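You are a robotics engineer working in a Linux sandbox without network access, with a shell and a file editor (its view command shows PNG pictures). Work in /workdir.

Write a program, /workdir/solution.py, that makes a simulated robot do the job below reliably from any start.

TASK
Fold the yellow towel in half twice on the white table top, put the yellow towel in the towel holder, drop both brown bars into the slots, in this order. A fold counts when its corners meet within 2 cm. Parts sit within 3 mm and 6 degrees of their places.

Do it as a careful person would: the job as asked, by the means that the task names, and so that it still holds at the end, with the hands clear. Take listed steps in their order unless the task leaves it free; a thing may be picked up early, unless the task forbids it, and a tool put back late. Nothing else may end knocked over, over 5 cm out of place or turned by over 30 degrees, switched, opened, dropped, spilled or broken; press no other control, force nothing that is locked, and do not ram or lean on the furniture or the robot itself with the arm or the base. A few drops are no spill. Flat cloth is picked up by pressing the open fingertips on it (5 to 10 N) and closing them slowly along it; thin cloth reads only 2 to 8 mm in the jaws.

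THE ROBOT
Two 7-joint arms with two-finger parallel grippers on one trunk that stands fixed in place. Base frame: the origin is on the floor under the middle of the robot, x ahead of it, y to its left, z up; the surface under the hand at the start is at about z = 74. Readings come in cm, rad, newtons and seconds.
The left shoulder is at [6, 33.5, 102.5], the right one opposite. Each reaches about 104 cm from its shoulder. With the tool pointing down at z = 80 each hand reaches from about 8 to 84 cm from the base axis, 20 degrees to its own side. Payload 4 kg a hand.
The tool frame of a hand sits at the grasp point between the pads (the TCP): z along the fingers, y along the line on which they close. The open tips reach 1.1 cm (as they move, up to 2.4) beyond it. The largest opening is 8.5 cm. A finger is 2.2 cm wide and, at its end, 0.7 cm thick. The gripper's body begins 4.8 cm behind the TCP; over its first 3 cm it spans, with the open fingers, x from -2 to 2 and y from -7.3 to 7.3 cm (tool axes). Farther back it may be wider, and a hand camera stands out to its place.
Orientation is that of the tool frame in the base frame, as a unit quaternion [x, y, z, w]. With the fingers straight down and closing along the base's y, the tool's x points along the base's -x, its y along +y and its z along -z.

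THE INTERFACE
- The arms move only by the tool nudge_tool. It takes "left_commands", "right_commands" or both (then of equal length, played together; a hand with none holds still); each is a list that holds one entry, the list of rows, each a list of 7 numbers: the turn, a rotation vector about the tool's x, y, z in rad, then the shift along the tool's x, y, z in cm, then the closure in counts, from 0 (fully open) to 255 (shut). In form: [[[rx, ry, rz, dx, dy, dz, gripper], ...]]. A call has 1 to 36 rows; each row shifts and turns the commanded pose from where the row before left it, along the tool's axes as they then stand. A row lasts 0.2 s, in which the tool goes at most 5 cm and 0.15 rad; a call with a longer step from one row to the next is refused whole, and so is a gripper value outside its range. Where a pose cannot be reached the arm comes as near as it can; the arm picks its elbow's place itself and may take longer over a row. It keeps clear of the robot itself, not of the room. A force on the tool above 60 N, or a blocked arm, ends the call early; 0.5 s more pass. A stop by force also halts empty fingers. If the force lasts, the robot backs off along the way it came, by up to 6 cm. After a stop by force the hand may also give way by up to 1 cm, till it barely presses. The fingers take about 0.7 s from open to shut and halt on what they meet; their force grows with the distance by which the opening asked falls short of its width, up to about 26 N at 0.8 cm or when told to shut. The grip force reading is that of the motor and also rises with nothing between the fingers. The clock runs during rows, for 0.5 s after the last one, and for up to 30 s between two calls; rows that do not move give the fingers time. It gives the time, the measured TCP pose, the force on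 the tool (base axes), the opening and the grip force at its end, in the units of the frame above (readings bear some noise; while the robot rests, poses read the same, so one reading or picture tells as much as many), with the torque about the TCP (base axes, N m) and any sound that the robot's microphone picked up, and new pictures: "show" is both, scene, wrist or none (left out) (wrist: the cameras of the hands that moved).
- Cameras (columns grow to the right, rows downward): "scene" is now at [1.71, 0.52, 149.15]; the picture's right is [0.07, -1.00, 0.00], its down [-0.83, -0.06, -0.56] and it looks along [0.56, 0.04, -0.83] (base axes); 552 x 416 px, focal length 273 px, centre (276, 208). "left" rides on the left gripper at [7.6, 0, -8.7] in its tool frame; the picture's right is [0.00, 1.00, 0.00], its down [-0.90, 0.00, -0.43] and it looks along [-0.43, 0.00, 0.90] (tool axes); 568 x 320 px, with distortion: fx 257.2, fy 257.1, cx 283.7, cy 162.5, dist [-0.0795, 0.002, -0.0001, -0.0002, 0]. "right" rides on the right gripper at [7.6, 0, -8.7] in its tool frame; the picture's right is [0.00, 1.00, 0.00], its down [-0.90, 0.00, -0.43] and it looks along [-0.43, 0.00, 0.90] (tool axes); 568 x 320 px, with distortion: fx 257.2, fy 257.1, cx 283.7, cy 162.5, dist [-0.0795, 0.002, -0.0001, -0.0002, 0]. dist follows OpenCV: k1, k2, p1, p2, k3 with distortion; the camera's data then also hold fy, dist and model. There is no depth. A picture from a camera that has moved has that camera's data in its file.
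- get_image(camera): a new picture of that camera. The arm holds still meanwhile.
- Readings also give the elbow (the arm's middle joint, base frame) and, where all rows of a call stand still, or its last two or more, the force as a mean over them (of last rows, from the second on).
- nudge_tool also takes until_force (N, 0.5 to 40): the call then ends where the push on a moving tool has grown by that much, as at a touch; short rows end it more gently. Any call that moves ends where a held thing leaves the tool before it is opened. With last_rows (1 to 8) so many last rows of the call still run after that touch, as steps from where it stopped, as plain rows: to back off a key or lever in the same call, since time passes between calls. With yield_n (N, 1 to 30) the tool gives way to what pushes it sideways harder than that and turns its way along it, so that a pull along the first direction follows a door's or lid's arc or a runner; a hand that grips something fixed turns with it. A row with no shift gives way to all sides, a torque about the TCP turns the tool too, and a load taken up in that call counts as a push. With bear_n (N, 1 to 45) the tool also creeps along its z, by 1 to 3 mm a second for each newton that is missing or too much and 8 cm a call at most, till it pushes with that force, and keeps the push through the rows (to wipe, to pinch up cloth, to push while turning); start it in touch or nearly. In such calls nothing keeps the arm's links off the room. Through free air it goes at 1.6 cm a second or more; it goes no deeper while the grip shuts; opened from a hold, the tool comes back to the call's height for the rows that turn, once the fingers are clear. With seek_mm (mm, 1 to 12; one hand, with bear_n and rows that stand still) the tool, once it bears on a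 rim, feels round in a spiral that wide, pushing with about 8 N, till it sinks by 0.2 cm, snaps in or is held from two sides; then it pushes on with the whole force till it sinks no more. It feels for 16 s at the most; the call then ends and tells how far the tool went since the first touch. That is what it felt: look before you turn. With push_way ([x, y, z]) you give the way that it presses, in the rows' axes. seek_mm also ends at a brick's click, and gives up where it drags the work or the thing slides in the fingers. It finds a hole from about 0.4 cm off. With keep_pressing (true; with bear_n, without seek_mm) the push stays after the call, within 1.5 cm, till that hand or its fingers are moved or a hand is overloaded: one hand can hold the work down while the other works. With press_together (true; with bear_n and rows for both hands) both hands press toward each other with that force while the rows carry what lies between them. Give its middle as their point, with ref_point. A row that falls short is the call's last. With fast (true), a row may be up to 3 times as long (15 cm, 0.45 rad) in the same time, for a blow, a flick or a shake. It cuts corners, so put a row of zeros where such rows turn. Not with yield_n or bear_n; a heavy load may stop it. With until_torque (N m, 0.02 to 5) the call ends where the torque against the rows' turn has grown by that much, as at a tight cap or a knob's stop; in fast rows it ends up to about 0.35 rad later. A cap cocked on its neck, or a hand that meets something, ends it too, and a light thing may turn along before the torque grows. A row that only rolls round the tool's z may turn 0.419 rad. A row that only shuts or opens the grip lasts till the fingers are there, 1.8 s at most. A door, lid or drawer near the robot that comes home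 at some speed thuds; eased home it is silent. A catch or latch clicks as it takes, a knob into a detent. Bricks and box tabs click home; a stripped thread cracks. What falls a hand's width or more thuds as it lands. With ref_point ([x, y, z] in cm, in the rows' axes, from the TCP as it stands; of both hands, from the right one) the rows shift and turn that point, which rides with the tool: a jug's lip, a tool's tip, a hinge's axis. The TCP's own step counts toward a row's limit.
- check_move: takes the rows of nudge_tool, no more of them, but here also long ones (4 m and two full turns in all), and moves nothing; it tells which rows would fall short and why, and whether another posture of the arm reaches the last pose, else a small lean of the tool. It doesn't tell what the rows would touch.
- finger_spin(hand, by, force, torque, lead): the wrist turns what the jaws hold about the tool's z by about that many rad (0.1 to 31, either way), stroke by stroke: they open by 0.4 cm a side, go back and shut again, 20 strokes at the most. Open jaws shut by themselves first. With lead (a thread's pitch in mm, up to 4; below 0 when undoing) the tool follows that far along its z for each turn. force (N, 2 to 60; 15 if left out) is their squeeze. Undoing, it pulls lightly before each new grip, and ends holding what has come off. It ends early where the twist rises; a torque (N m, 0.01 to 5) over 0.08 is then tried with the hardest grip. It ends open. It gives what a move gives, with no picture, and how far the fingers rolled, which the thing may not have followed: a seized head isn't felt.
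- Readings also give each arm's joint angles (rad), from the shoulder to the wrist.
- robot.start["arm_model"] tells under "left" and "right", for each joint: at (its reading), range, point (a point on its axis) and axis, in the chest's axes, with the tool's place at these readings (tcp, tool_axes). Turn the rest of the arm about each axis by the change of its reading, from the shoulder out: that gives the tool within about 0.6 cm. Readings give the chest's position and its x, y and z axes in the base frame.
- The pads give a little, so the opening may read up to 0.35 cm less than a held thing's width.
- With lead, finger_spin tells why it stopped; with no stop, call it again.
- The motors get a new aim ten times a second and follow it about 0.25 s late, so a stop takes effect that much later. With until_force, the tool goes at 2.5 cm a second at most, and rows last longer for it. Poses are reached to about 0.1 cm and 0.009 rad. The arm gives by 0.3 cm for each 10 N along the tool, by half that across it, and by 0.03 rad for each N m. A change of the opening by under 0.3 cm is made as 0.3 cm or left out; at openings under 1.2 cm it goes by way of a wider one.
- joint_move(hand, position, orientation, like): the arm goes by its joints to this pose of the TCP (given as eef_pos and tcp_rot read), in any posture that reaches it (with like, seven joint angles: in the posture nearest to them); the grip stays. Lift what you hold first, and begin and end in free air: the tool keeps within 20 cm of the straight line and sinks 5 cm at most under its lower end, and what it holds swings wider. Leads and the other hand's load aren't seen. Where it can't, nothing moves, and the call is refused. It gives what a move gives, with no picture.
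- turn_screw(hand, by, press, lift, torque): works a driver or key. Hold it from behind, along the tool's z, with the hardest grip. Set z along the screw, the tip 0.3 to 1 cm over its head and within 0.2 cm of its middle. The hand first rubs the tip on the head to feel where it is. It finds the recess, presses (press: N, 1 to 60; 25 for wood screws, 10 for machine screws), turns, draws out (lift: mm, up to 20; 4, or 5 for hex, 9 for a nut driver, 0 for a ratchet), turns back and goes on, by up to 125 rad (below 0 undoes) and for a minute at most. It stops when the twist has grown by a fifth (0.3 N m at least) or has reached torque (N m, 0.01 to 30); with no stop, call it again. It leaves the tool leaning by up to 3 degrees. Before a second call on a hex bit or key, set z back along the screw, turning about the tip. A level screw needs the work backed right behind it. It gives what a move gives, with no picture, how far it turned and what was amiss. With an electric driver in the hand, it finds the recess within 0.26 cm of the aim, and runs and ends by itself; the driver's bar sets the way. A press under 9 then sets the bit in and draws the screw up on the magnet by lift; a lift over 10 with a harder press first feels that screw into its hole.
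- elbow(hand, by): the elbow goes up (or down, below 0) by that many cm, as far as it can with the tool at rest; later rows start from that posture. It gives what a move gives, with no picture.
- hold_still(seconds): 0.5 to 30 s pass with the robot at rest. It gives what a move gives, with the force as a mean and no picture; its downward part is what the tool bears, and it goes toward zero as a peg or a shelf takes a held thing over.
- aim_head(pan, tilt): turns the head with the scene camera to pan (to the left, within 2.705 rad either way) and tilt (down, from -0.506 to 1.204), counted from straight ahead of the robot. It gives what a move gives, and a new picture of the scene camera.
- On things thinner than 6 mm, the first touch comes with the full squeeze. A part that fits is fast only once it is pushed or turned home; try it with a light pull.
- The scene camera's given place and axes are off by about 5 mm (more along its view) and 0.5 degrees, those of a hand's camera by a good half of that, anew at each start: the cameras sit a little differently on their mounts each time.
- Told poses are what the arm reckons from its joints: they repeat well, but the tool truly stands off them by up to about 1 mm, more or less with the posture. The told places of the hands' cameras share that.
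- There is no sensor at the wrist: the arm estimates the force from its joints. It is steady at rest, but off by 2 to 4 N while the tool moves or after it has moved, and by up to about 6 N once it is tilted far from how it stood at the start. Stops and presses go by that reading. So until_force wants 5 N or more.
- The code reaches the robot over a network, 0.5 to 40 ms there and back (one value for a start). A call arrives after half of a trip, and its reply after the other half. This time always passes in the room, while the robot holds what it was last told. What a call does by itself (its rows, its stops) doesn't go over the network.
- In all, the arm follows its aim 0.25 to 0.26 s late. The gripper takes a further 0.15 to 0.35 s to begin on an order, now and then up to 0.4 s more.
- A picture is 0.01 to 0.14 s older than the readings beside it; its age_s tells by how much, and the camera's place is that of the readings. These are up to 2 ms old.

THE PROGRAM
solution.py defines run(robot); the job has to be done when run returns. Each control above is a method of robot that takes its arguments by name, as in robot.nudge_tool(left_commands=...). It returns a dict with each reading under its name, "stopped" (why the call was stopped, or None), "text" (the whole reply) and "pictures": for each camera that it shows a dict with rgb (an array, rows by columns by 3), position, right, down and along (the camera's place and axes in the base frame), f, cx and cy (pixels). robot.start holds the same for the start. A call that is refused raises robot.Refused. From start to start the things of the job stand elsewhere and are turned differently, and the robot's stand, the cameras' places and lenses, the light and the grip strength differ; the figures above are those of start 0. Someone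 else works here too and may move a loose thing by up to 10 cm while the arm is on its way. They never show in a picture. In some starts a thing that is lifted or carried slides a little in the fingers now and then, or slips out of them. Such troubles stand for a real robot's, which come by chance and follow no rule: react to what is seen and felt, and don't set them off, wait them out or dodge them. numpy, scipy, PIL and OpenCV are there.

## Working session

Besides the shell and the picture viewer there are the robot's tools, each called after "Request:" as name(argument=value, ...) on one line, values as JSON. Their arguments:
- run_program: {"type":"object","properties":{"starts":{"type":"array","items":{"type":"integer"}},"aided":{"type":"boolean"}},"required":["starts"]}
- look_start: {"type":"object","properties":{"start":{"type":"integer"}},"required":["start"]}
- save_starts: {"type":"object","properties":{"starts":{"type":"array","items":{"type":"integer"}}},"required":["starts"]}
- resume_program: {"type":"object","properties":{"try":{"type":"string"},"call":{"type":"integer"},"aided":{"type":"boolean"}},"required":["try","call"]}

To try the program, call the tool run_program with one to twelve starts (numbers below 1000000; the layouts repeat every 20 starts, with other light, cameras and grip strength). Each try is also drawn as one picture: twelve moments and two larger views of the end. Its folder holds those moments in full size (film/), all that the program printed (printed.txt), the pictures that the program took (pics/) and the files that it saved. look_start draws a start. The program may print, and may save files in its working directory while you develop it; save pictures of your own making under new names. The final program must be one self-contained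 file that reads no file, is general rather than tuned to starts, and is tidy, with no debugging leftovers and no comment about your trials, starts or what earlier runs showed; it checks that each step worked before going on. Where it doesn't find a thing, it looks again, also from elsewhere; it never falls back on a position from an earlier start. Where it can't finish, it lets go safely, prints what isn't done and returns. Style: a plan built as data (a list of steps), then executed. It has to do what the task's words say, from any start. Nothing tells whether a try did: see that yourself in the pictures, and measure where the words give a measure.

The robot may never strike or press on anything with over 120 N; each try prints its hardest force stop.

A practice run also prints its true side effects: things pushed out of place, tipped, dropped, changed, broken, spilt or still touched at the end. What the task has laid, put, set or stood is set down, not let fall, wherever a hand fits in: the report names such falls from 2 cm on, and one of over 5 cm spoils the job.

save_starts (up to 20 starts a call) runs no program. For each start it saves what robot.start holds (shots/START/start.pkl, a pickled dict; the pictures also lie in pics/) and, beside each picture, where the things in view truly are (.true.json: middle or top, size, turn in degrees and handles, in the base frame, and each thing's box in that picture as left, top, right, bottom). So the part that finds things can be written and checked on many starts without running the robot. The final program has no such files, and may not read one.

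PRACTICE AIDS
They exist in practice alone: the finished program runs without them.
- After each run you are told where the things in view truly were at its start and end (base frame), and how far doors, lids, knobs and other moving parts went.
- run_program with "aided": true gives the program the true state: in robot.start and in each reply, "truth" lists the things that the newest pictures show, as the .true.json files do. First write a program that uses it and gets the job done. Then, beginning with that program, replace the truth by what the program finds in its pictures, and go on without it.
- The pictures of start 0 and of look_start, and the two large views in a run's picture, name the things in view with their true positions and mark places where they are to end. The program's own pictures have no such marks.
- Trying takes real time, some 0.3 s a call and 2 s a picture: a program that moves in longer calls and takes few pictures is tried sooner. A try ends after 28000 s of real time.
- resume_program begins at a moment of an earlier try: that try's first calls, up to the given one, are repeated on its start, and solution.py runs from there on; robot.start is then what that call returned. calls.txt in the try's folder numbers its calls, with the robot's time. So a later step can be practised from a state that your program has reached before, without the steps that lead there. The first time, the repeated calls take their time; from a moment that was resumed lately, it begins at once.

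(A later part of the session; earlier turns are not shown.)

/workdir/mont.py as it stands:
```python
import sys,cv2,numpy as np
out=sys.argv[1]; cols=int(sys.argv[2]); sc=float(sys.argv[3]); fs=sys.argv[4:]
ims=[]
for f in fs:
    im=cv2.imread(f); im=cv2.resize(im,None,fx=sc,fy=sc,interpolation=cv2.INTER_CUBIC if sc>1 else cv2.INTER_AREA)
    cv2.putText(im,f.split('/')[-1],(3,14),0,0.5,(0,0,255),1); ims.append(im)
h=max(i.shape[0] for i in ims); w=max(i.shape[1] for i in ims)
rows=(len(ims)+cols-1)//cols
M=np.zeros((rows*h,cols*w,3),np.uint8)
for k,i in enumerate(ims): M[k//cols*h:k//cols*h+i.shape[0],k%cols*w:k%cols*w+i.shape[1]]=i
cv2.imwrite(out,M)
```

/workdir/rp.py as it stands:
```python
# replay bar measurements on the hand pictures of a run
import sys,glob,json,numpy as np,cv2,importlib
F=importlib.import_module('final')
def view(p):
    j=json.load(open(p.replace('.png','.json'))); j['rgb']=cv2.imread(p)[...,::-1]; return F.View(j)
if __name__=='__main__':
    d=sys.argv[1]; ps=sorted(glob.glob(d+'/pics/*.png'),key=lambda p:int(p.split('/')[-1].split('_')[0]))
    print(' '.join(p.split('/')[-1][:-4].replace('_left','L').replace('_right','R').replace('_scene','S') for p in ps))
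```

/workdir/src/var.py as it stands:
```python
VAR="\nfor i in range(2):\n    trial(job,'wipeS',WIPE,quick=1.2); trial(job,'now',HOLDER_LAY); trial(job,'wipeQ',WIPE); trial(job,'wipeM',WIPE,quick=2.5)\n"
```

View /workdir/runs/148_start310/film.png

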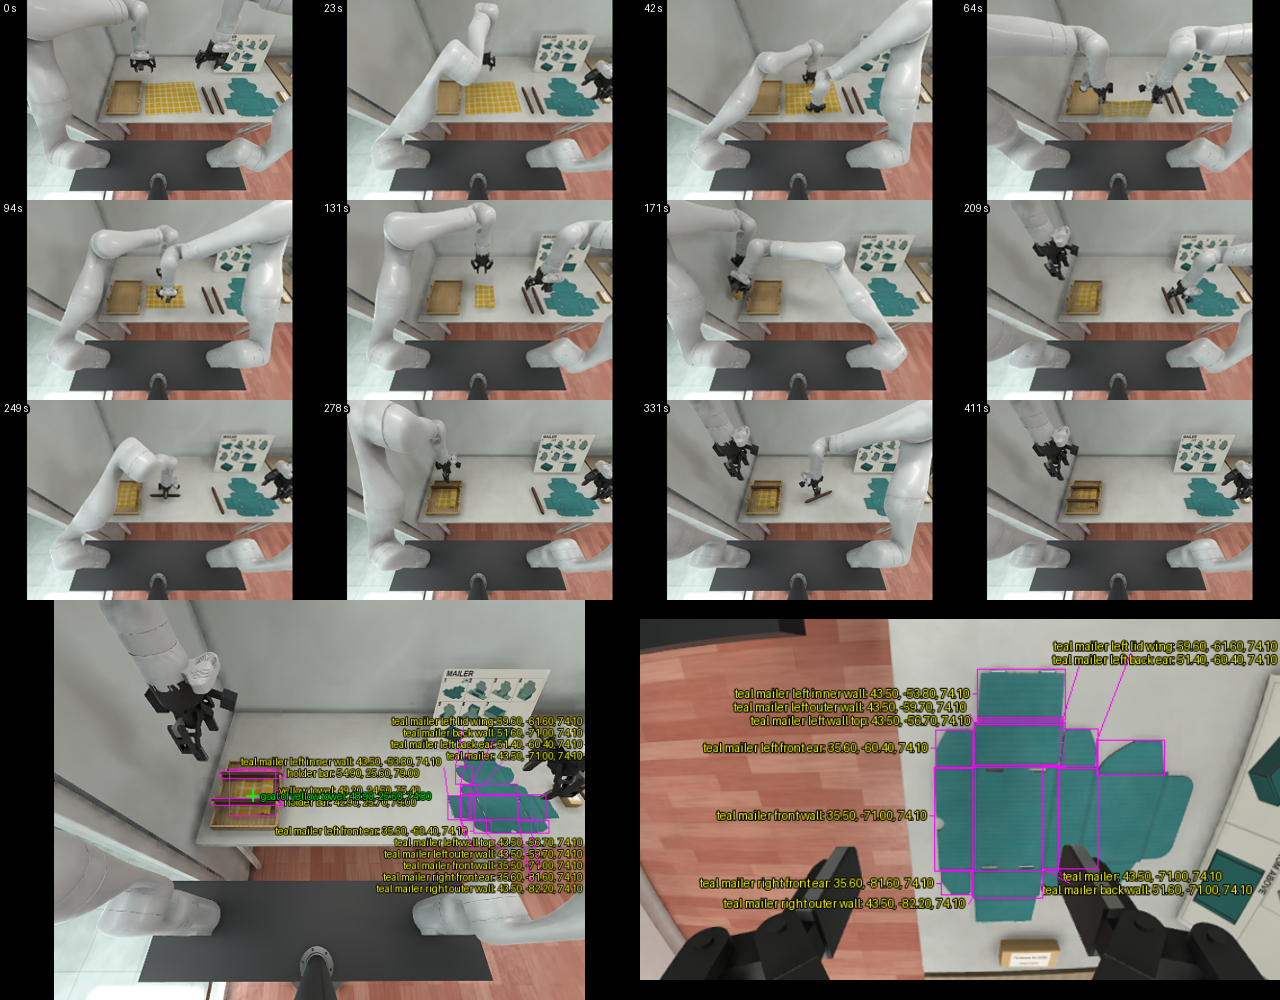

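View /workdir/runs/148_start313/film.png

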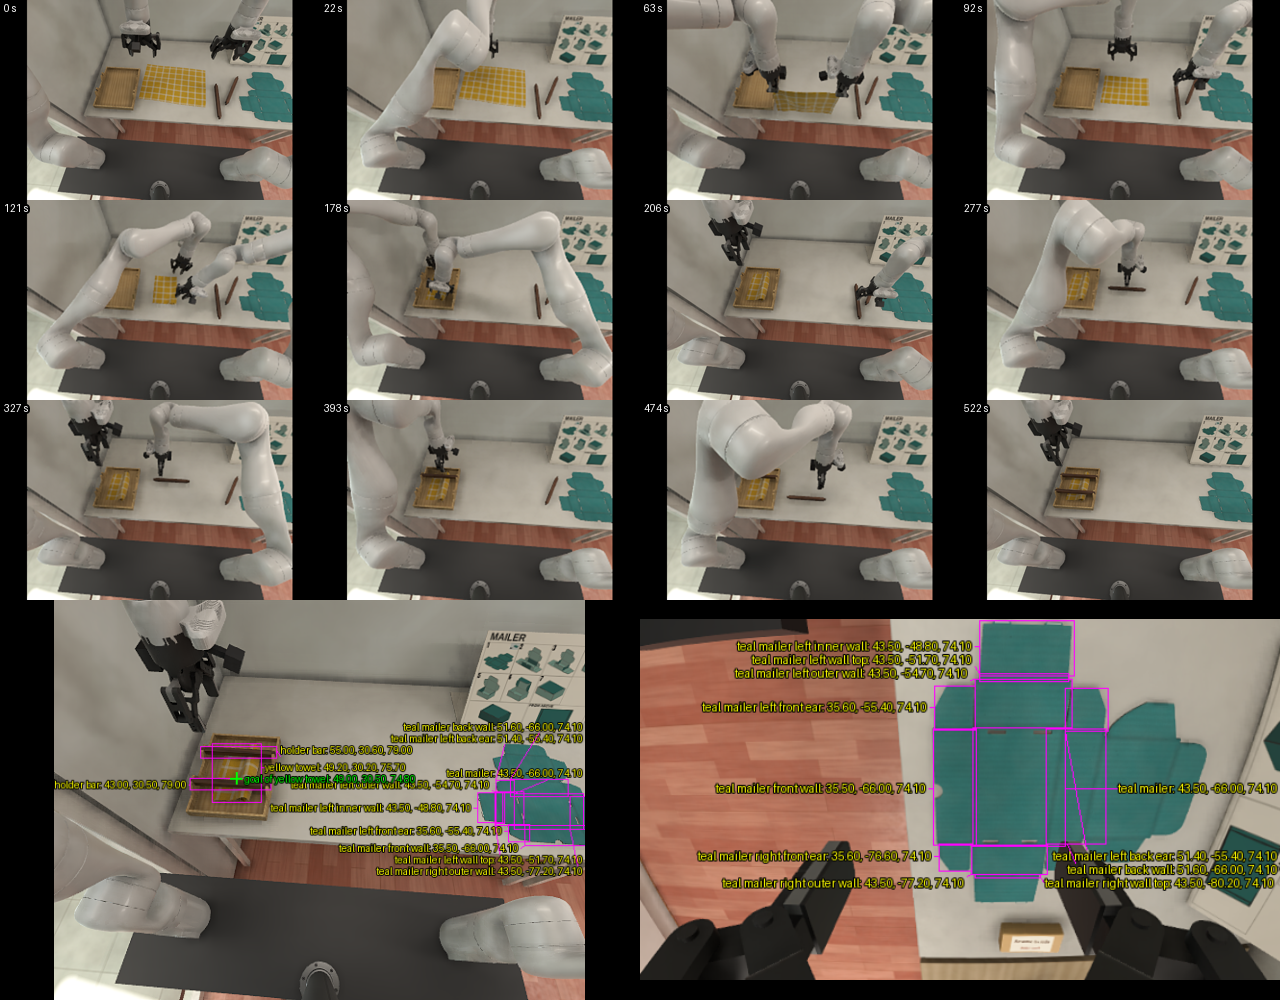

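```bash
cd /workdir && sed -n 420,800p solution.py
```

```text
    for lean in np.radians(np.arange(0, 60, 0.25)):
        axes = turn(about * lean) @ upright
        if np.linalg.norm(tip - WRIST_TO_TIP * axes[:, 2] - SHOULDER[hand]) <= WRIST_REACH:
            break
    return Pose(tip - axes[:, 2] * tip_depth(gap), axes, gap)


class Arm:
    """The kinematics of one arm, used to choose its posture."""

    def __init__(self, model, chest):
        self.zero, self.limits = np.array(model["at"]), np.array(model["range"])
        self.pivots, self.tcp = np.array(model["point"]) + chest, np.array(model["tcp"]) + chest
        self.joint_axes, self.tool_axes = np.array(model["axis"]), np.array(model["tool_axes"]).T

    def forward(self, joints):
        """The TCP, the tool's axes and the elbow's swivel about the line from shoulder to wrist."""
        axes, shift, pivots = np.eye(3), np.zeros(3), []
        for axis, pivot, angle in zip(self.joint_axes, self.pivots, joints - self.zero):
            pivots.append(axes @ pivot + shift)
            joint = turn(unit(axis) * angle)
            shift, axes = axes @ (pivot - joint @ pivot) + shift, axes @ joint
        line, elbow = unit(pivots[5] - pivots[1]), pivots[3] - pivots[1]
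        left = unit(np.cross(Z, line))
        return axes @ self.tcp + shift, axes @ self.tool_axes, np.arctan2(elbow @ left, elbow @ np.cross(line, left))

    def joints_for(self, pose, swivel, guess):
        def misfit(joints):
            point, axes, now = self.forward(joints)
            return np.r_[point - pose.point, 30 * turn_between(axes, pose.axes), 10 * (now - swivel)]

        low, high = self.limits.T
        return least_squares(misfit, np.clip(guess, low + 0.05, high - 0.05), bounds=(low + 0.01, high - 0.01)).x


class Rig:
    """The robot's controls, in terms of poses in the base frame."""

    def __init__(self, robot):
        self.robot, self.state = robot, robot.start
        self.arms = {h: Arm(robot.start["arm_model"][h], np.array(robot.start["chest position"])) for h in HANDS}
        self.mounts = {camera: np.zeros(6) for camera in (*HANDS, "scene")}

    def gap(self, hand):
        return self.state[hand + "_finger_gap"]

    def pose(self, hand, gap):
        """Where the hand is now, with this opening."""
        axes = Rotation.from_quat(self.state[hand + "_tcp_rot"]).as_matrix()
        return Pose(np.array(self.state[hand + "_eef_pos"], float), axes, gap)

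    def tip(self, hand):
        point, axes, gap = self.pose(hand, self.gap(hand))
        return point + axes[:, 2] * tip_depth(min(gap, OPEN))

    def follow(self, path, stride=3.0, **options):
        """Goes through waypoints, each a dict of hand to Pose, in one row or more to each.

        Returns True if a move by feel ended early.
        """
        now = {hand: self.pose(hand, None) for hand in path[0]}
        rows = []
        for goal in path:
            legs = {h: (goal[h].point - now[h].point, turn_between(now[h].axes, goal[h].axes)) for h in now}
            longest = max(max(np.linalg.norm(s) / stride, np.linalg.norm(t) / 0.14) for s, t in legs.values())
            count = max(1, int(np.ceil(longest)))
            rows += [{h: Pose(now[h].point + s * share, now[h].axes @ turn(t * share), goal[h].gap)
                      for h, (s, t) in legs.items()} for share in steps(count)]
            now = goal
        for first in range(0, len(rows), 36):
            part = rows[first:first + 36]
            self.state = self.robot.nudge_tool(**{h + "_commands": [self.commands(h, part)] for h in now}, **options)
            stopped = self.state["stopped"]
            if stopped and options:
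                return True
            require(not stopped, stopped)
            require(options or all(np.linalg.norm(self.pose(h, None).point - part[-1][h].point) < 1.5 for h in now),
                    "a hand fell short of its pose")
        return False

    def commands(self, hand, rows):
        commands, before = [], self.pose(hand, None)
        for pose in (row[hand] for row in rows):
            closure = np.clip(255 * (1 - pose.gap / OPEN), 0, 255)
            command = np.r_[turn_between(before.axes, pose.axes), (pose.point - before.point) @ before.axes, closure]
            commands.append(np.round(command, 5).tolist())
            before = pose
        return commands

    def move(self, goal, stride=4.0, **options):
        return self.follow([goal], stride, **options)

    def fingers(self, hands, gaps, **options):
        return self.follow([{hand: self.pose(hand, gap) for hand in hands} for gap in gaps], **options)

    def shift(self, hands, offset, gap, stride=1.5, **options):
        poses = {hand: self.pose(hand, gap) for hand in hands}
        return self.move({hand: p._replace(point=p.point + offset) for hand, p in poses.items()}, stride, **options)

    def seat(self, hand, tip, yaw, gap=OPEN, swivel=None):
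        """Goes through free air to a pose, in the posture with the elbow up and the wrist wound to `yaw`."""
        pose = tip_pose(hand, tip, yaw, gap)
        bearing, side = heading(tip - SHOULDER[hand]), np.sign(SHOULDER[hand][1])
        guess = [-side * bearing, 0.8, 0, 1.2, 0, 1.1, np.pi - side * (yaw - bearing)]
        self.state = self.robot.joint_move(
            hand=hand, position=pose.point.tolist(), orientation=Rotation.from_matrix(pose.axes).as_quat().tolist(),
            like=self.arms[hand].joints_for(pose, swivel or SWIVEL[hand], guess).tolist())
        require(not self.state["stopped"], self.state["stopped"])
        if abs(self.gap(hand) - gap) > 1:
            self.fingers([hand], [gap])

    def raise_elbow(self, hand):
        try:
            self.state = self.robot.elbow(hand=hand, by=15)
        except self.robot.Refused:
            pass

    def look(self, camera):
        self.state = self.robot.hold_still(seconds=0.5)
        return View(self.robot.get_image(camera=camera)["pictures"][camera], self.mounts[camera])


# ---------------------------------------------------------------- what is known of the table

CALIBRATION_LOOKS = [(-7, -6, 19, 30), (0, -6, 15, 90), (7, -3, 19, 180), (8, -28, 21, 180)]
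BENCH_DISTANCE = 30.5       # from the holder


class Job:
    """The robot and the latest knowledge of where things are."""

    def __init__(self, robot):
        self.rig = Rig(robot)
        self.holder = None      # its Place
        self.bench = None       # a free spot on the table that both hands reach
        self.towel = None       # its middle
        self.filled = set()     # the sides, 1 (far) or -1 (near), whose slots hold a bar
        self.astray = []        # Places of bars that lie on the holder outside the slots

    def near_holder(self, dx, dy, z):
        return at(self.holder.middle + turn(Z * self.holder.angle) @ [dx, dy, 0], z)

    def park_right(self):
        self.rig.seat("right", np.array([36.0, -58.0, 100.0]), -QUARTER)

    def park_left(self):
        self.rig.seat("left", np.array([38.0, 24.0, 112.0]), QUARTER)

    def scene_views(self):
        """The scene camera's picture, then more of them with the arms out of the way and the head turned."""
        yield self.rig.look("scene")
        self.park_right()
        self.park_left()
        for pan in (0.45, -0.45, 0.0):
            self.rig.robot.aim_head(pan=pan, tilt=1.0)
            yield self.rig.look("scene")

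    def let_go(self):
        """Lowers what the hands hold, opens them and lifts them clear."""
        rig = self.rig
        holding = [hand for hand in HANDS if 0.12 < rig.gap(hand) < BAR_WIDTH + 0.6]
        if holding:
            rig.shift(holding, Z * (TABLE + 0.6 - min(rig.tip(hand)[2] for hand in holding)), 0, 1.0, until_force=7)
            rig.fingers(holding, [2.6, 4.0])
        for hand in HANDS:
            if (rise := TABLE + 18 - rig.tip(hand)[2]) > 1:
                rig.fingers([hand], [4.0])
                rig.shift([hand], rise * (Z + 0.2 * way(heading(SHOULDER[hand] - rig.tip(hand)))), 4.0)


def look_at_holder(job):
    """Measures the holder's place from above, searching for it if need be; returns the view."""
    def guesses():
        if job.holder:
            yield job.holder
        yield from filter(None, (spot_holder(view, (50, 25), 25) for view in job.scene_views()))

    for job.holder in guesses():
        for height in (18, 24):
            job.rig.seat("left", job.near_holder(0, -7, TABLE + height), job.holder.angle + QUARTER)
            view = job.rig.look("left")
            if place := measure_holder(view, job.holder):
                job.holder = place
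                return view
    raise Trouble("the holder was not found")


def surveyed(job):
    return job.bench is not None


def survey(job):
    """Finds the holder and calibrates the left hand's camera on it."""
    rig = job.rig
    job.park_right()
    look_at_holder(job)
    views = []
    for dx, dy, height, yaw in CALIBRATION_LOOKS:
        rig.move({"left": tip_pose("left", job.near_holder(dx, dy, TABLE + height), np.radians(yaw), OPEN)})
        views.append(rig.look("left"))
    place, mount = fit_holder(views, job.holder, calibrate=True)
    require(place and (abs(mount) < 5 * MOUNT_PLAY).all(), "the looks at the holder do not agree")
    job.holder, rig.mounts["left"] = place, mount
    job.bench = at(place.middle + [np.clip(50 - place.middle[0], -1.5, 7), -BENCH_DISTANCE, 0], TABLE)


# ---------------------------------------------------------------- the towel

def stance(tilts, splay=0, twist=0):
    """How the hands are turned while the towel hangs from them, given in degrees.

    They tilt toward the way that it is laid. The right hand, which is nearest to the loose corners, may also splay,
    to draw the hem taut, and twist, to turn the corners backward.
    """
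    return np.radians([[tilts[0], 0, 0], [tilts[1], splay, -twist]])


UPRIGHT = stance((0, 0))


class Grip(namedtuple("Grip", "spans yaws")):
    """Both hands on one line across the towel, at `spans` from its middle, jaws square to the line."""

    def tips(self, line):
        return {hand: line.middle + span * way(line.angle) for hand, span in zip(HANDS, self.spans)}

    def poses(self, line, z, gap=0.0, turns=UPRIGHT, toward=X, level=False):
        across = np.cross(Z, toward)
        return {hand: tip_pose(hand, at(tip, z), line.angle + yaw + twist, gap, tilt * across, level, splay)
                for (hand, tip), yaw, (tilt, splay, twist) in zip(self.tips(line).items(), self.yaws, turns)}


# How a hanging towel is laid: its size along the way; how far behind the fingertips its hem ends; the fingertips'
# stroke and the course after it, both as (run, height); the stances in the stroke and at the end; and the opening
# that lets go. The stroke is quick, so that the hem lags and lands trailing, with no corner tucked under.
# The course is slow; it unrolls the rest and pulls the plies straight.
Lay = namedtuple("Lay", "length hang stroke course first last release")

TOWEL_SIZES = [(TOWEL_WIDTH, TOWEL_LENGTH), (TOWEL_LENGTH / 2, TOWEL_WIDTH), (TOWEL_LENGTH / 2, TOWEL_WIDTH / 2)]
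CLOSING_STEP, SWEEPING_STEP = 0.6, 0.225
STROKE_STEP, COURSE_STEP = 4.98, 1.2
HEM_DISTANCE = 10.25    # of the folded towel's middle

FIRST_GRIP = Grip((12.95, -13.7), (np.pi, -np.pi))
FIRST_GAP, FIRST_PRESS = 4.2, 7
FIRST_LAY = Lay(TOWEL_LENGTH / 2, 19.1, [(0, 21.3)], [(4.5, 18.3), (20.4, 3.2), (23.9, 3.2), (26.2, 0.9)],
                UPRIGHT, stance((10, 10)), 3.8)

SECOND_GRIP = Grip((9.1, -8.95), (np.pi, 0.0))
SECOND_GAP, SECOND_PRESS, SECOND_SHIFT = 4.3, 10, 0.1
SECOND_LAY = Lay(TOWEL_WIDTH / 2, 13.1, [(0, 14.9), (4.4, 13.0), (8.6, 10.8), (12.3, 8.0)],
                 [(17.1, 3.2), (18.1, 3.2), (20.4, 0.9), (22.9, 0.9)], stance((0, 18), 5, 12), stance((10, 25)), 3.8)

CARRY_GRIP = Grip((8.6, -8.6), (np.pi, 0.0))
CARRY_STANCE = stance((0, 15))
FREE_END = 6.7      # from the resting fingertip to the towel's corners
SPINE_REACH, SPINE_PRESS = 8.5, 14
# The hem starts beyond the holder's wall, whose rim wipes all its plies backward.
HOLDER_LAY = Lay(TOWEL_WIDTH / 2, 7.5, [(0, 7.2)], [(2.6, 6.7), (5.2, 5.6), (8.4, 3.8), (12.7, 3.2), (15.2, 0.9)],
                 stance((25, 38), 13, 15), stance((0, 20)), 7.6)
HOLDER_SHIFT = -2.0


def measure_towel(job, folds):
    """The corners of the towel's outline, seen from above; searches for it if need be."""
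    def guesses():
        for _ in range(0 if job.towel is None else 3):
            yield job.towel
        for view in job.scene_views():
            if (found := spot_towel(view)) is not None:
                yield found
                yield job.towel

    rig = job.rig
    for guess in guesses():
        rig.seat("right", at(guess - [9, 28, 0], TABLE + 21), 0.0 if folds else -np.pi)
        rig.seat("left", at(guess + [TOWEL_SIZES[folds][0] / 2 - 5, 3, 0], TABLE + 21), np.pi, swivel=SWIVEL_OUT)
        view = rig.look("left")
        corners = towel_corners(view, guess, TABLE + 0.2 * (1 + folds))
        found = spot_towel(view) if corners is None else corners.mean(0)
        job.towel = guess if found is None else found
        if corners is not None and apart(guess, job.towel) < 4:
            return corners
    raise Trouble("the towel's outline was not seen")


def has_size(corners, folds, tolerance):
    return (abs(side_lengths(corners) - np.tile(TOWEL_SIZES[folds], 2)) < tolerance).all()


def folded(job, folds):
    return has_size(measure_towel(job, folds), folds, 2.0)


def hover(job, poses, corners):
    job.rig.move(poses)
    require(cloth_areas(job.rig.look("left"), corners, 2.0)[1] < 25, "the towel has been moved")


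def require_cloth(rig):
    require(all(rig.gap(hand) > 0.1 for hand in HANDS), "a hand does not hold the towel")


def finish_pinch(rig):
    """Eases the press, so that the table's friction does not keep the fingers from shutting."""
    eased_off = {hand: (pose := rig.pose(hand, 0))._replace(point=pose.point + Z * 0.1) for hand in HANDS}
    rig.follow([eased_off] * 6)
    require_cloth(rig)


def pinch(job, grip, line, corners, gap, press):
    """Presses the open fingertips on the cloth to either side of a line and shuts them slowly along it."""
    rig = job.rig
    hover(job, grip.poses(line, TABLE + 10, gap, level=True), corners)
    rig.move(grip.poses(line, TABLE + 1, gap, level=True), 2.0)
    for _ in range(5):      # a fingertip that lifts off for a moment ends the call
        rig.fingers(HANDS, [gap] * 8, bear_n=press)
        if not rig.fingers(HANDS, [*np.arange(gap - CLOSING_STEP, 1.1, -CLOSING_STEP), 0], bear_n=press):
            break
        gap = min(rig.gap(hand) for hand in HANDS)
    finish_pinch(rig)


def pinch_spine(job, grip, line, corners, reach):
    """Pinches the folded edge: one fingertip rests on the cloth at `line`, the other sweeps the edge up to it."""
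    rig = job.rig
    inward = way(line.angle + QUARTER)
    upright = grip.poses(Place(line.middle - inward * reach / 2, line.angle), TABLE + 10, level=True)

    def poses(z, gap):
        result = {}
        for hand, tip in grip.tips(line).items():
            axes = turn(np.cross(inward, Z) * np.arcsin(0.25 / (gap + 0.7))) @ upright[hand].axes
            jaws = axes[:, 1] * np.sign(axes[:, 1] @ inward)
            result[hand] = Pose(at(tip, z) - jaws * gap / 2 - axes[:, 2] * tip_depth(gap), axes, gap)
        return result

    hover(job, poses(TABLE + 10, reach), corners)
    rig.move(poses(TABLE + 1.3, reach), 2.0)
    for _ in range(5):
        rig.fingers(HANDS, [reach] * 8, bear_n=SPINE_PRESS)
        offsets = {hand: rig.pose(hand, None).point - pose.point for hand, pose in poses(TABLE, reach).items()}
        gaps = [*np.arange(reach, 1.4, -SWEEPING_STEP), 1.3]
        # The fingers lag a row behind their orders, so each row's pose is that for the opening before.
        sweep = [{hand: Pose(p.point + offsets[hand], p.axes, order) for hand, p in poses(TABLE, gap).items()}
                 for gap, order in zip(gaps + [1.0] * 3, gaps[1:] + [0] * 4)]
        if not rig.follow(sweep, bear_n=SPINE_PRESS) or (reach := min(rig.gap(hand) for hand in HANDS)) < 1.3:
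            break
    finish_pinch(rig)


def lift(rig, grip, line, height, turns, toward):
    """Lifts the pinched towel, the hands turning as they rise; returns the line that the fingertips are on."""
    first = min(rig.tip(hand)[2] for hand in HANDS)
    rig.follow([grip.poses(line, blend(first, TABLE + 0.2 + height, share), 0.0, turns * share, toward)
                for share in steps(int(3 + height / 2.5))])
    require_cloth(rig)
    return Place(at(line.middle, TABLE + 0.2 + height), line.angle)


def swing(rig, grip, line, goal, turns_from, turns_to, toward):
    """Carries the hanging towel, at its height, to another line."""
    z = line.middle[2]
    rig.follow([grip.poses(Place(blend(line.middle, goal.middle, share), blend(line.angle, goal.angle, share)), z,
                           0.0, blend(turns_from, turns_to, share), toward) for share in eased(18)])
    require_cloth(rig)
    return Place(at(goal.middle, z), goal.angle)


def release(rig, opening):
    """Opens the jaws without sinking the lower fingertip, and draws them back out of the cloth."""
    poses = {hand: rig.pose(hand, None) for hand in HANDS}

    def row(gap, back):
        return {hand: Pose(point + Z * abs(axes[2, 1]) * (gap - 0.4) / 2 - axes[:, 2] * back, axes, gap)
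                for hand, (point, axes, _) in poses.items()}

    rig.follow([row(gap, 0) for gap in [1.4, *blend(1.4, opening, steps(2)), opening]]
               + [row(opening, back) for back in 5 * steps(5)])
    rig.shift(HANDS, Z * 5, opening)
```

```bash
cd /workdir && sed -n 800,1143p solution.py
```

```text
def lay_down(rig, grip, line, lay, goal, toward, first_run=0.0):
    """Carries the hanging towel on and lays it flat, with its middle at the goal and its fold foremost."""
    landed, end = lay.stroke[-1][0], lay.course[-1][0]

    def place(run):
        return Place(goal + toward * (lay.hang - lay.length / 2 - end + max(run, first_run)), heading(toward) + QUARTER)

    def poses(run, height):
        turns = blend(lay.first, lay.last, max(0, (run - landed) / (end - landed)) ** 2)
        return grip.poses(place(run), goal[2] + height, 0.0, turns, toward)

    swing(rig, grip, line, place(0), lay.first, lay.first, toward)
    rig.follow([poses(*lay.stroke[0])] * 3, 2.0)
    rig.follow([poses(*point) for point in lay.stroke], STROKE_STEP)
    rig.follow([poses(*point) for point in lay.course], COURSE_STEP)
    release(rig, lay.release)


def fold(job, grip, line, lay, goal, toward):
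    """Lifts the towel by its pinched middle, so that the halves hang together, and lays them down."""
    job.towel = goal
    line = lift(job.rig, grip, line, lay.hang + 4.7, lay.first, toward)
    lay_down(job.rig, grip, line, lay, goal, toward)


def fold_once(job):
    far_left, near_left, near_right, far_right = corners = measure_towel(job, 0)
    require(has_size(corners, 0, 9), "the towel does not lie spread out")
    line = Place(job.towel, heading(far_left - near_left + far_right - near_right))
    pinch(job, FIRST_GRIP, line, corners, FIRST_GAP, FIRST_PRESS)
    fold(job, FIRST_GRIP, line, FIRST_LAY, job.bench, X)


def fold_twice(job):
    _, near_left, near_right, _ = corners = measure_towel(job, 1)
    require(has_size(corners, 1, 5), "the towel does not lie folded once")
    angle = heading(near_left - near_right) - QUARTER
    line = Place((near_left + near_right) / 2 + turn(Z * angle) @ [HEM_DISTANCE, SECOND_SHIFT, 0], angle)
    pinch(job, SECOND_GRIP, line, corners, SECOND_GAP, SECOND_PRESS)
    fold(job, SECOND_GRIP, line, SECOND_LAY, job.bench, -Y)


def stowed(job):
    if apart(job.towel, job.holder.middle) > HOLDER_SIZE[1] / 2:
        return False
    job.park_right()
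    view = look_at_holder(job)
    rim = np.array([job.near_holder(x * HOLDER_SIZE[0] / 2, y * HOLDER_SIZE[1] / 2, HOLDER_RIM)
                    for x, y in ((1, 1), (-1, 1), (-1, -1), (1, -1))])
    within, beyond = cloth_areas(view, rim, 0.0)
    return within > np.prod(TOWEL_SIZES[2]) / 3 and beyond < 5


def stow_towel(job):
    rig, grip, lay = job.rig, CARRY_GRIP, HOLDER_LAY
    _, near_left, near_right, far_right = corners = measure_towel(job, 2)
    require(has_size(corners, 2, 5), "the towel does not lie folded twice")
    require(apart(job.towel, job.holder.middle) > 19, "the towel does not lie clear of the holder")
    angle = heading(far_right - near_right)
    line = Place(near_left + unit(near_right - near_left) * FREE_END + way(angle) * HEM_DISTANCE, angle)
    pinch_spine(job, grip, line, corners, SPINE_REACH)
    line = lift(rig, grip, Place(line.middle - way(angle + QUARTER) * 0.5, angle), 18.8, CARRY_STANCE, -Y)
    halfway = Place(blend(line.middle, job.holder.middle, 0.6), job.holder.angle)
    line = swing(rig, grip, line, halfway, CARRY_STANCE, lay.first, -Y)
    rig.raise_elbow("left")
    for _ in range(3):
        line = swing(rig, grip, line, job.holder, lay.first, lay.first, -Y)
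        was, job.holder = job.holder, measure_holder(rig.look("left"), job.holder) or job.holder
        if apart(was.middle, job.holder.middle) < 2:
            break
    job.towel = job.holder.middle
    toward_wall = job.holder.middle[1] - job.bench[1] - BENCH_DISTANCE      # how far the holder has been moved
    lay_down(rig, grip, line, lay, job.near_holder(0, HOLDER_SHIFT, HOLDER_FLOOR), way(job.holder.angle - QUARTER),
             first_run=np.clip(toward_wall - 1, 0, 4.5))


# ---------------------------------------------------------------- the bars

BAR_OPENING = 4.2
BAR_GRIP_HEIGHT = 0.4       # of the fingertips over the bar's underside
TABLE_CLEARANCE = 3.2       # of a carried bar's underside
SLOT_CLEARANCE = SLOT_TOP - SLOT_BOTTOM + 1.6
SIDES = (1, -1)
LEFT_REACH = 62             # from the shoulder, with the hand upright
HANDOVER_YAW = {"left": np.pi, "right": 0.0}
HANDOVER_BACK = 3.5


def bar_pose(hand, bar, rise, gap, back=0.0, aside=0.0):
    """The hand across a bar, `rise` over the height of the grip and `back` from its middle toward the camera."""
    tip = bar.middle + turn(Z * bar.angle) @ [-back, aside, BAR_GRIP_HEIGHT + rise]
    return {hand: tip_pose(hand, tip, bar.angle, gap, level=True)}


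def slot_place(job, side):
    return Place(job.near_holder(side * SLOT_OFFSET, 0, SLOT_BOTTOM), job.holder.angle + QUARTER)


def bar_ends(bar):
    along = way(bar.angle) * np.cos(bar.slope) + Z * np.sin(bar.slope)
    return bar.middle + np.outer([1, -1], along) * BAR_LENGTH / 2


def in_slot(job, bar, side):
    slot = slot_place(job, side)
    errors = (bar_ends(bar) - slot.middle) @ turn(Z * slot.angle)
    return (abs(errors[:, 1:]) < [0.6, 1.1]).all() and abs(errors[:, 0].mean()) < 1.2


def locate_bar(job, hand, bar):
    """Measures the bar that lies about here; returns its place and whether it lies on its side."""
    rig = job.rig
    lowest = np.radians(15 if hand == "left" else -172)
    bar = bar._replace(angle=lowest + (bar.angle - lowest) % np.pi)
    rig.seat(hand, at(bar.middle - way(bar.angle) * 6.5, TABLE + 19), bar.angle)
    for _ in range(4):
        views = []
        for aside in (np.copysign(5, (SHOULDER[hand] - bar.middle) @ way(bar.angle + QUARTER)), 0):
            rig.move(bar_pose(hand, bar, 11, OPEN, back=6.5, aside=aside))
            views.append(rig.look(hand))
        was, (bar, rolled) = bar, measure_bar(views[1], views[0], bar.middle)
        require(abs(bar.middle[2] - TABLE - 4) < 6, "what was seen is no bar")
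        if np.linalg.norm(was.middle - bar.middle) < 1.5 and way(was.angle) @ way(bar.angle) > 0.995:
            return (Place(at(bar.middle, TABLE), bar.angle) if lies_flat(bar) else bar), rolled
    raise Trouble("the bar does not lie still")


def bars_seated(job, count):
    """Looks which slots hold a bar, and notes any bar that lies on the holder outside them."""
    guesses = spot_bars(look_at_holder(job), at(job.holder.middle, SLOT_BOTTOM), 12)
    bars = [locate_bar(job, "left", guess)[0] for guess in guesses]
    job.filled = {side for side in SIDES for bar in bars if in_slot(job, bar, side)}
    job.astray = [bar for bar in bars if not any(in_slot(job, bar, side) for side in SIDES)]
    return len(job.filled) >= count


def nearer_hand(bar):
    return "left" if apart(bar.middle, SHOULDER["left"]) < LEFT_REACH or bar.middle[1] > 0 else "right"


def find_loose_bar(job):
    """The hand for the next bar, the bar's place, and whether it lies on its side."""
    def guesses():
        while job.astray:
            yield job.astray.pop()
        for view in job.scene_views():
            seated = [view.on_plane(view.pixels(slot_place(job, side).middle), TABLE) for side in job.filled]
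            for bar in sorted(spot_bars(view, job.bench - Y * 15, 42), key=lambda bar: -bar.middle[1]):
                if all(apart(bar.middle, other) > 5 for other in seated):
                    yield bar

    for guess in guesses():
        hand = nearer_hand(guess)
        (job.park_right if hand == "left" else job.park_left)()
        try:
            bar, rolled = locate_bar(job, hand, guess)
        except (Trouble, job.rig.robot.Refused):
            continue
        if not any(in_slot(job, bar, side) for side in SIDES):
            return hand, bar, rolled
    raise Trouble("no loose bar was found")


def require_bar(rig, hand):
    require(abs(rig.gap(hand) - BAR_WIDTH) < 0.5, "the bar is not in the fingers")


def settle(rig, goal):
    """Goes to a pose and takes out what error is left."""
    rig.move(goal, 2.0)
    rig.move(goal)


def close_on_bar(rig, hand):
    rig.fingers([hand], [3.0, 2.2, 0, 0])
    require_bar(rig, hand)


def take_bar(job, hand, bar, height, back=0.0):
    """Grips a bar and lifts its underside to a height; returns how far back of its middle it is held."""
    rig = job.rig
    settle(rig, bar_pose(hand, bar, 3, BAR_OPENING, back))
    rig.move(bar_pose(hand, bar, 0, BAR_OPENING, back), 0.5, until_force=10)
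    require(rig.tip(hand)[2] < bar.middle[2] + BAR_HEIGHT - 0.7, "the fingers met something")
    close_on_bar(rig, hand)
    held = (bar.middle - rig.tip(hand)) @ way(bar.angle)
    rig.shift([hand], Z * (height - bar.middle[2]), 0)
    require_bar(rig, hand)
    return held


def set_bar_down(job, hand, goal, back):
    rig = job.rig
    rig.move(bar_pose(hand, goal, TABLE_CLEARANCE, 0, back), 2.0)
    require_bar(rig, hand)
    rig.move(bar_pose(hand, goal, 0.05, 0, back), 0.4, until_force=7)
    rig.fingers([hand], [2.6, BAR_OPENING])
    rig.shift([hand], Z * 14, BAR_OPENING, 2.5)
    job.park_right()
    return goal


def lies_flat(bar):
    return (bar_ends(bar)[:, 2] < TABLE + 1.1).all()


def free_spot(job):
    """Where on the bench a bar that points at the holder lies clear of any other."""
    taken = [point for bar in spot_bars(job.rig.look("scene"), job.bench, 12)
             for point in np.linspace(*bar_ends(bar), 9) if abs(point[1] - job.bench[1]) < BAR_LENGTH / 2 + 2]
    return max((job.bench + X * shift for shift in (0, -7, 5)),
               key=lambda spot: min([5.0] + [abs(point[0] - spot[0]) for point in taken]))


def bring_to_bench(job, hand, bar):
    """Sets a bar down where the left hand reaches it; returns that place."""
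    goal = Place(free_spot(job), np.copysign(QUARTER, SHOULDER[hand][1]))
    droop = abs(np.sin(bar.slope)) * BAR_LENGTH / 2
    height = TABLE + TABLE_CLEARANCE if lies_flat(bar) else max(bar.middle[2], SLOT_TOP) + droop + 1.5
    held = take_bar(job, hand, bar, height)
    job.rig.move(bar_pose(hand, goal, height - TABLE, 0, held), 2.0)
    return set_bar_down(job, hand, goal, held)


def roll_upright(job, giver, bar):
    """Passes a bar that lies on its side to the other hand, the two at a right angle, and sets it on the bench."""
    rig, taker = job.rig, "left" if giver == "right" else "right"
    places = {hand: Place(job.bench, yaw) for hand, yaw in HANDOVER_YAW.items()}
    axis = job.bench + Z * (TABLE_CLEARANCE + BAR_HEIGHT / 2)

    def leaning(hand, away, gap):
        point, axes, _ = bar_pose(hand, places[hand], TABLE_CLEARANCE + away, gap, HANDOVER_BACK)[hand]
        roll = turn(-X * np.copysign(QUARTER / 2, SHOULDER[hand][1]))
        return {hand: Pose(axis + roll @ (point - axis), roll @ axes, gap)}

    take_bar(job, giver, bar, TABLE + TABLE_CLEARANCE, HANDOVER_BACK)
    rig.move(bar_pose(giver, places[giver], TABLE_CLEARANCE, 0, HANDOVER_BACK), 2.0)
    rig.move(leaning(giver, 0, 0), 2.0)
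    rig.seat(taker, at(job.bench + Y * np.copysign(28, SHOULDER[taker][1]), TABLE + 24), HANDOVER_YAW[taker])
    require_bar(rig, giver)
    rig.move(leaning(taker, 9, BAR_OPENING))
    rig.move(leaning(taker, 0, BAR_OPENING), 1.0, until_force=10)
    close_on_bar(rig, taker)
    rig.fingers([giver], [2.6, BAR_OPENING])
    rig.move(leaning(giver, 24, BAR_OPENING), 2.5)
    return set_bar_down(job, taker, places[taker], HANDOVER_BACK)


def stands_still(job, place):
    return place and apart(place.middle, job.holder.middle) < 0.5 and abs(place.angle - job.holder.angle) < 0.02


def line_up(job, side, held):
    """Holds the bar over its slots. A close look tells if the holder has moved; a look from higher up, where to."""
    rig = job.rig
    for _ in range(5):
        settle(rig, bar_pose("left", slot_place(job, side), SLOT_CLEARANCE, 0, back=held))
        require_bar(rig, "left")
        if stands_still(job, fit_holder([rig.look("left")], job.holder)[0]):
            return
        rig.move(bar_pose("left", slot_place(job, 0), 13, 0, back=7), 2.0)
        place = measure_holder(rig.look("left"), job.holder)
        require(place, "the holder is not where it was seen")
        if stands_still(job, place):
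            return
        job.holder = place
    raise Trouble("the holder does not stand still")


def slot_bar(job):
    rig, side = job.rig, max(set(SIDES) - job.filled)
    hand, bar, rolled = find_loose_bar(job)
    for _ in range(3):
        if hand == "left" and lies_flat(bar) and not rolled:
            break
        guess = (roll_upright if rolled and lies_flat(bar) else bring_to_bench)(job, hand, bar)
        hand, (bar, rolled) = "left", locate_bar(job, "left", guess)
    require(lies_flat(bar) and not rolled, "the bar does not lie upright on the table")
    held = take_bar(job, "left", bar, SLOT_BOTTOM + SLOT_CLEARANCE)
    line_up(job, side, held)
    settle(rig, bar_pose("left", slot_place(job, side), SLOT_CLEARANCE - 0.8, 0, back=held))
    rig.move(bar_pose("left", slot_place(job, side), 0, 0, back=held), 0.25, until_force=5)
    require_bar(rig, "left")
    if rig.tip("left")[2] > SLOT_BOTTOM + BAR_GRIP_HEIGHT + 0.7:
        rig.fingers(["left"], [0] * 3, bear_n=8, seek_mm=4)
    rig.fingers(["left"], [2.6, BAR_OPENING])
    rig.shift(["left"], Z * 10, BAR_OPENING)


def hands_clear(job):
    return all(job.rig.tip(hand)[2] > TABLE + 24 for hand in HANDS)


def clear_hands(job):
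    job.park_right()
    job.park_left()


# ---------------------------------------------------------------- the plan

# A step's action is repeated till its check passes, `tries` times at the most.
Step = namedtuple("Step", "name action check tries")

PLAN = [
    Step("find the holder", survey, surveyed, 4),
    Step("fold the towel in half", fold_once, partial(folded, folds=1), 3),
    Step("fold the towel in half again", fold_twice, partial(folded, folds=2), 3),
    Step("put the towel in the holder", stow_towel, stowed, 3),
    Step("set one bar into its slots", slot_bar, partial(bars_seated, count=1), 15),
    Step("set the other bar into its slots", slot_bar, partial(bars_seated, count=2), 15),
    Step("take the hands away", clear_hands, hands_clear, 2),
]


def guarded(job, name, action):
    """Runs an action; if it gets into trouble, says so and frees the hands."""
    troubles = (Trouble, job.rig.robot.Refused)
    try:
        return action(job)
    except troubles as trouble:
        print(f"{name}: {trouble}")
    with suppress(*troubles):
        job.let_go()
    return None


def attempt(job, step):
    for _ in range(step.tries):
        guarded(job, step.name, step.action)
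        if guarded(job, step.name, step.check):
            return True
    return False


def run(robot):
    job = Job(robot)
    for index, step in enumerate(PLAN):
        if not attempt(job, step):
            guarded(job, "take the hands away", clear_hands)
            print("Not done:", "; ".join(later.name for later in PLAN[index:-1]))
            return
    print("Done.")
```

```bash
cd /workdir && python3 rp.py runs/148_start310 | head -40; ls runs/148_start313/pics | grep png | tr '\n' ' '
```

```text
000S 000L 000R 003S 006L 010L 013L 017L 020L 023S 029L 032L 056L 060L 064L 085L 089L 093L 105L 118L 120S 125R 129R 131S 149L 152L 162L 172L 176L 179L 182S 187R 190R 192S 204L 208L 211L 213S 219R 222R 224S 241L 244L 254L 265L 269L 272L 276L 279L
000_left.png 000_right.png 000_scene.png 003_scene.png 007_left.png 010_left.png 014_left.png 017_left.png 021_left.png 023_scene.png 029_left.png 032_left.png 055_left.png 060_left.png 063_left.png 085_left.png 089_left.png 093_left.png 105_left.png 118_left.png 120_scene.png 125_right.png 128_right.png 131_scene.png 143_left.png 145_scene.png 151_right.png 154_right.png 156_scene.png 174_left.png 177_left.png 189_left.png 191_scene.png 196_left.png 199_left.png 210_left.png 212_scene.png 217_right.png 220_right.png 223_right.png 227_right.png 229_scene.png 246_left.png 249_left.png 259_left.png 268_left.png 272_left.png 275_left.png 278_scene.png 283_right.png 286_right.png 288_scene.png 299_left.png 304_left.png 307_left.png 309_scene.png 315_right.png 318_right.png 321_right.png 324_right.png 326_scene.png 343_left.png 346_left.png 355_left.png 365_left.png 369_left.png 372_left.png 376_left.png 379_left.png 
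```

```bash
cd /workdir && python3 mont.py /tmp/m1.png 2 1.1 runs/148_start310/pics/085_left.png runs/148_start310/pics/089_left.png runs/148_start310/pics/118_left.png runs/148_start313/pics/118_left.png runs/148_start310/pics/265_left.png runs/148_start313/pics/365_left.png
```

```text
(no output)
```

View /tmp/m1.png

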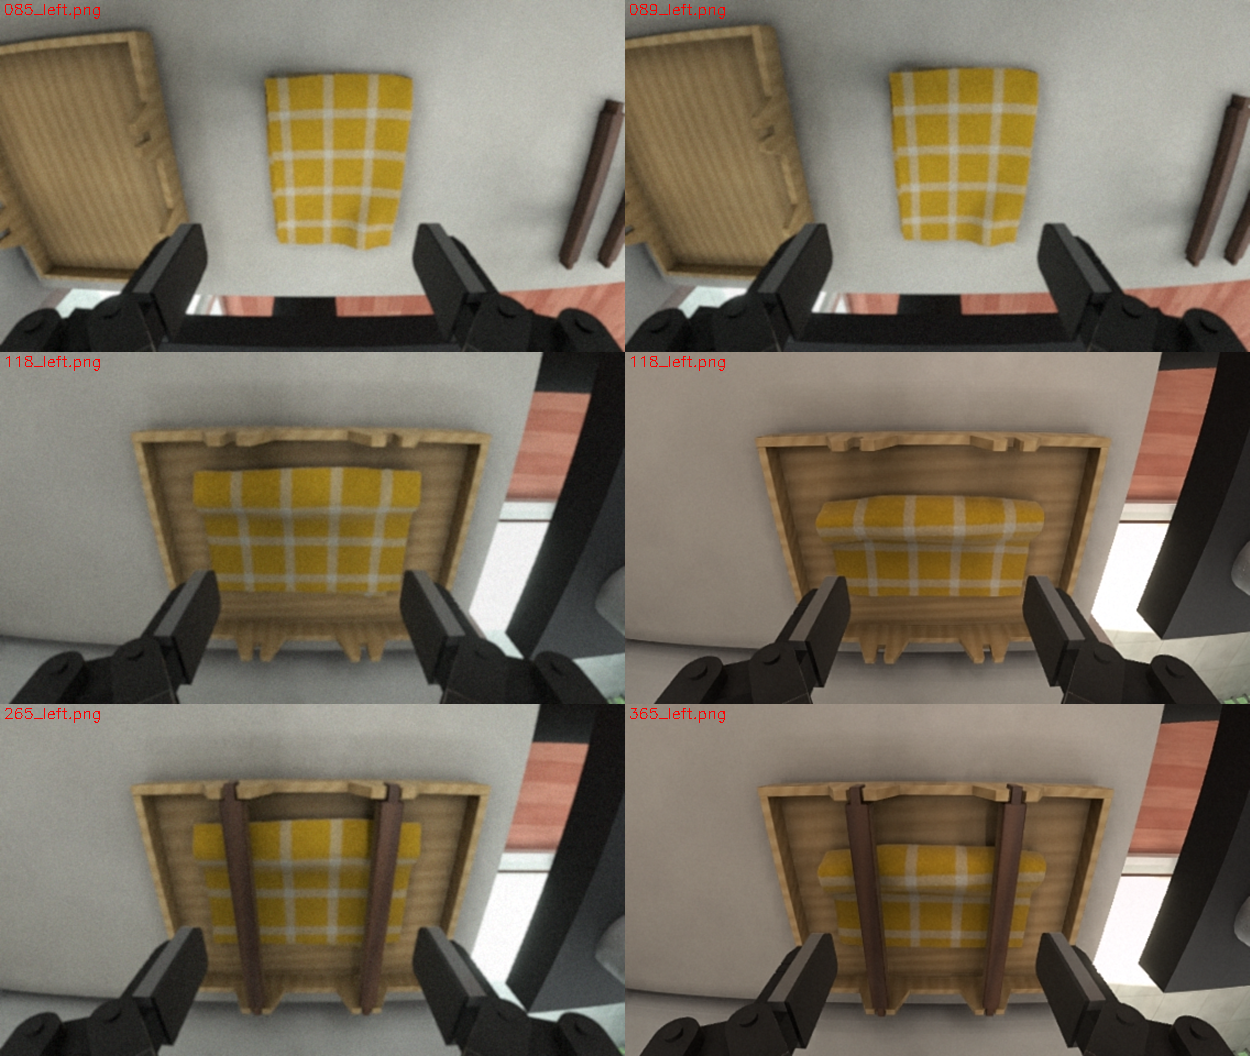

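```bash
cd /workdir && sed -n 84,106p runs/148_start313/calls.txt | cut -c1-200; echo; cat mkres3.py; echo ----; cat v7.sh; echo ----; cat build.sh; echo ----; cat src/x35.py
```

```text
84 165.0 s hold_still
85 165.1 s get_image
86 169.2 s nudge_tool
87 171.4 s nudge_tool
88 172.1 s nudge_tool
89 176.0 s nudge_tool
90 178.3 s nudge_tool
91 179.6 s nudge_tool
92 185.6 s joint_move
93 192.5 s joint_move
94 193.5 s hold_still
95 193.6 s get_image
96 194.7 s hold_still
97 194.7 s get_image
98 198.1 s joint_move
99 200.8 s joint_move
100 201.9 s nudge_tool
101 202.9 s hold_still
102 202.9 s get_image
103 203.9 s nudge_tool
104 204.9 s hold_still
105 204.9 s get_image
106 206.4 s hold_still

# mkres3.py run_start:call ... (unaided runs) -> header; job knowledge recomputed from the run's pictures
import sys,pickle,json,glob,numpy as np,cv2
import final as F
def load(f):
    p=json.load(open(f[:-4]+'.json')); p['rgb']=cv2.imread(f)[...,::-1]; return p
def knowledge(d):
    fs=sorted(glob.glob(d+'/pics/*.png')); left=[f for f in fs if 'left' in f and '000_' not in f]
    g=F.spot_holder(F.View(load([f for f in fs if 'scene' in f][1])),(50,25),25) or F.spot_holder(F.View(load(left[0])),(50,30),25)
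    g=F.measure_holder(F.View(load(left[0])),g)
    return F.fit_holder([F.View(load(f)) for f in left[1:5]],g,calibrate=True)
if __name__=='__main__':
    S=pickle.load(open('shots/0/start.pkl','rb')); T={}
    for a in sys.argv[1:]:
        name,n=a.split(':'); r,s=name.split('_'); d=f'runs/{r}_start{s}'; pl,m=knowledge(d)
        t=float(open(d+'/calls.txt').read().split('\n')[int(n)-1].split()[1])
        T[a]=(t,m.round(5).tolist(),pl.middle[:2].round(2).tolist(),round(float(np.degrees(pl.angle)),2))
    print('ARM=%r\nCHEST=%r\nSTATES=%r'%(S['arm_model'],S['chest position'],T))
    print('''def resumed(robot):
    global SPY
    robot.start.setdefault('arm_model',ARM); robot.start.setdefault('chest position',CHEST)
    SPY=Spy(robot); job=Job(SPY)
    name=min(STATES,key=lambda k:abs(STATES[k][0]-robot.start['t'])); _,m,h,a=STATES[name]
    job.rig.mounts['left']=np.array(m); job.holder=Place(at(h,TABLE),np.radians(a))
    job.towel=job.bench=at(job.holder.middle+[np.clip(50-h[0],-1.5,7),-30.5,0],TABLE); log(name); return job,name
''')
----
#!/bin/bash
cd /workdir; python3 -c "import sys;print('VAR=%r'%sys.argv[1])" "$1" > src/var.py; ./build.sh "src/r1.py src/var.py src/x35.py"; python3 -c "import ast;ast.parse(open('solution.py').read())"
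----
#!/bin/bash
cd /workdir; cat src/a_base.py src/b_view.py src/c_find.py src/d_rig.py src/e_job.py src/f_plan.py > final.py
if [ "$1" = final ]; then cp final.py solution.py; else cat final.py src/z_dbg.py $1 > solution.py; fi
----
def peek(rig):
    rig.robot.get_image(camera='right'); c,d=spread(); return c,d.max(),rig.tip('right')
def trial(job,name,lay,final=False,slow=1.2,quick=4.98,shift=HOLDER_SHIFT,pics=False):
    rig=job.rig; grip=CARRY_GRIP
    goal,toward=job.near_holder(0, shift, HOLDER_FLOOR), way(job.holder.angle - QUARTER)
    landed, end = lay.stroke[-1][0], lay.course[-1][0]
    start = Place(goal + toward * (lay.hang - lay.length / 2 - end), heading(toward) + QUARTER)
    def poses(run, height):
        turns = blend(lay.first, lay.last, max(0, (run - landed) / (end - landed)) ** 2)
        return grip.poses(Place(start.middle + toward * run, start.angle), goal[2] + height, 0.0, turns, toward)
    rig.move(poses(end-8.5,15),2.0); rig.move(poses(0,14),1.5)
    rig.follow([poses(*lay.stroke[0])] * 3, 2.0); c,m,t=peek(rig); h=c-t
    if pics: rig.robot.get_image(camera='left')
    rig.follow([poses(*point) for point in lay.stroke], quick)
    if pics: rig.robot.get_image(camera='left'); rig.robot.get_image(camera='right')
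    rig.follow([poses(*point) for point in lay.course], slow)
    if final: release(rig,lay.release)
    e,m,t=peek(rig); H=np.array(TR['towel holder'][0]['centre'])-job.holder.middle
    log('%-7s'%name,'hang y',f2(h[[0,2,1],1],1),'z',f2(h[[0,1],2],1),'end',f2(e[0,:2]-job.holder.middle[:2],1),f2((e[[3,2,1]]-e[0])[:,:2],1),'H',f2(H[:2],1),'M %.1f'%m,'***'*int(m>1.8))
    if not final: rig.move(poses(end-4,9),2.0)
WIPE=HOLDER_LAY._replace(stroke=[(0,7.4),(4.2,6.8),(8.4,4.2)],course=[(12.7,3.2),(15.2,0.9)],first=stance((25,38),13,15))
def run(robot):
    job,name=resumed(robot); exec(VAR,globals(),dict(job=job))
    robot.aim_head(pan=2.0,tilt=-0.4)
```

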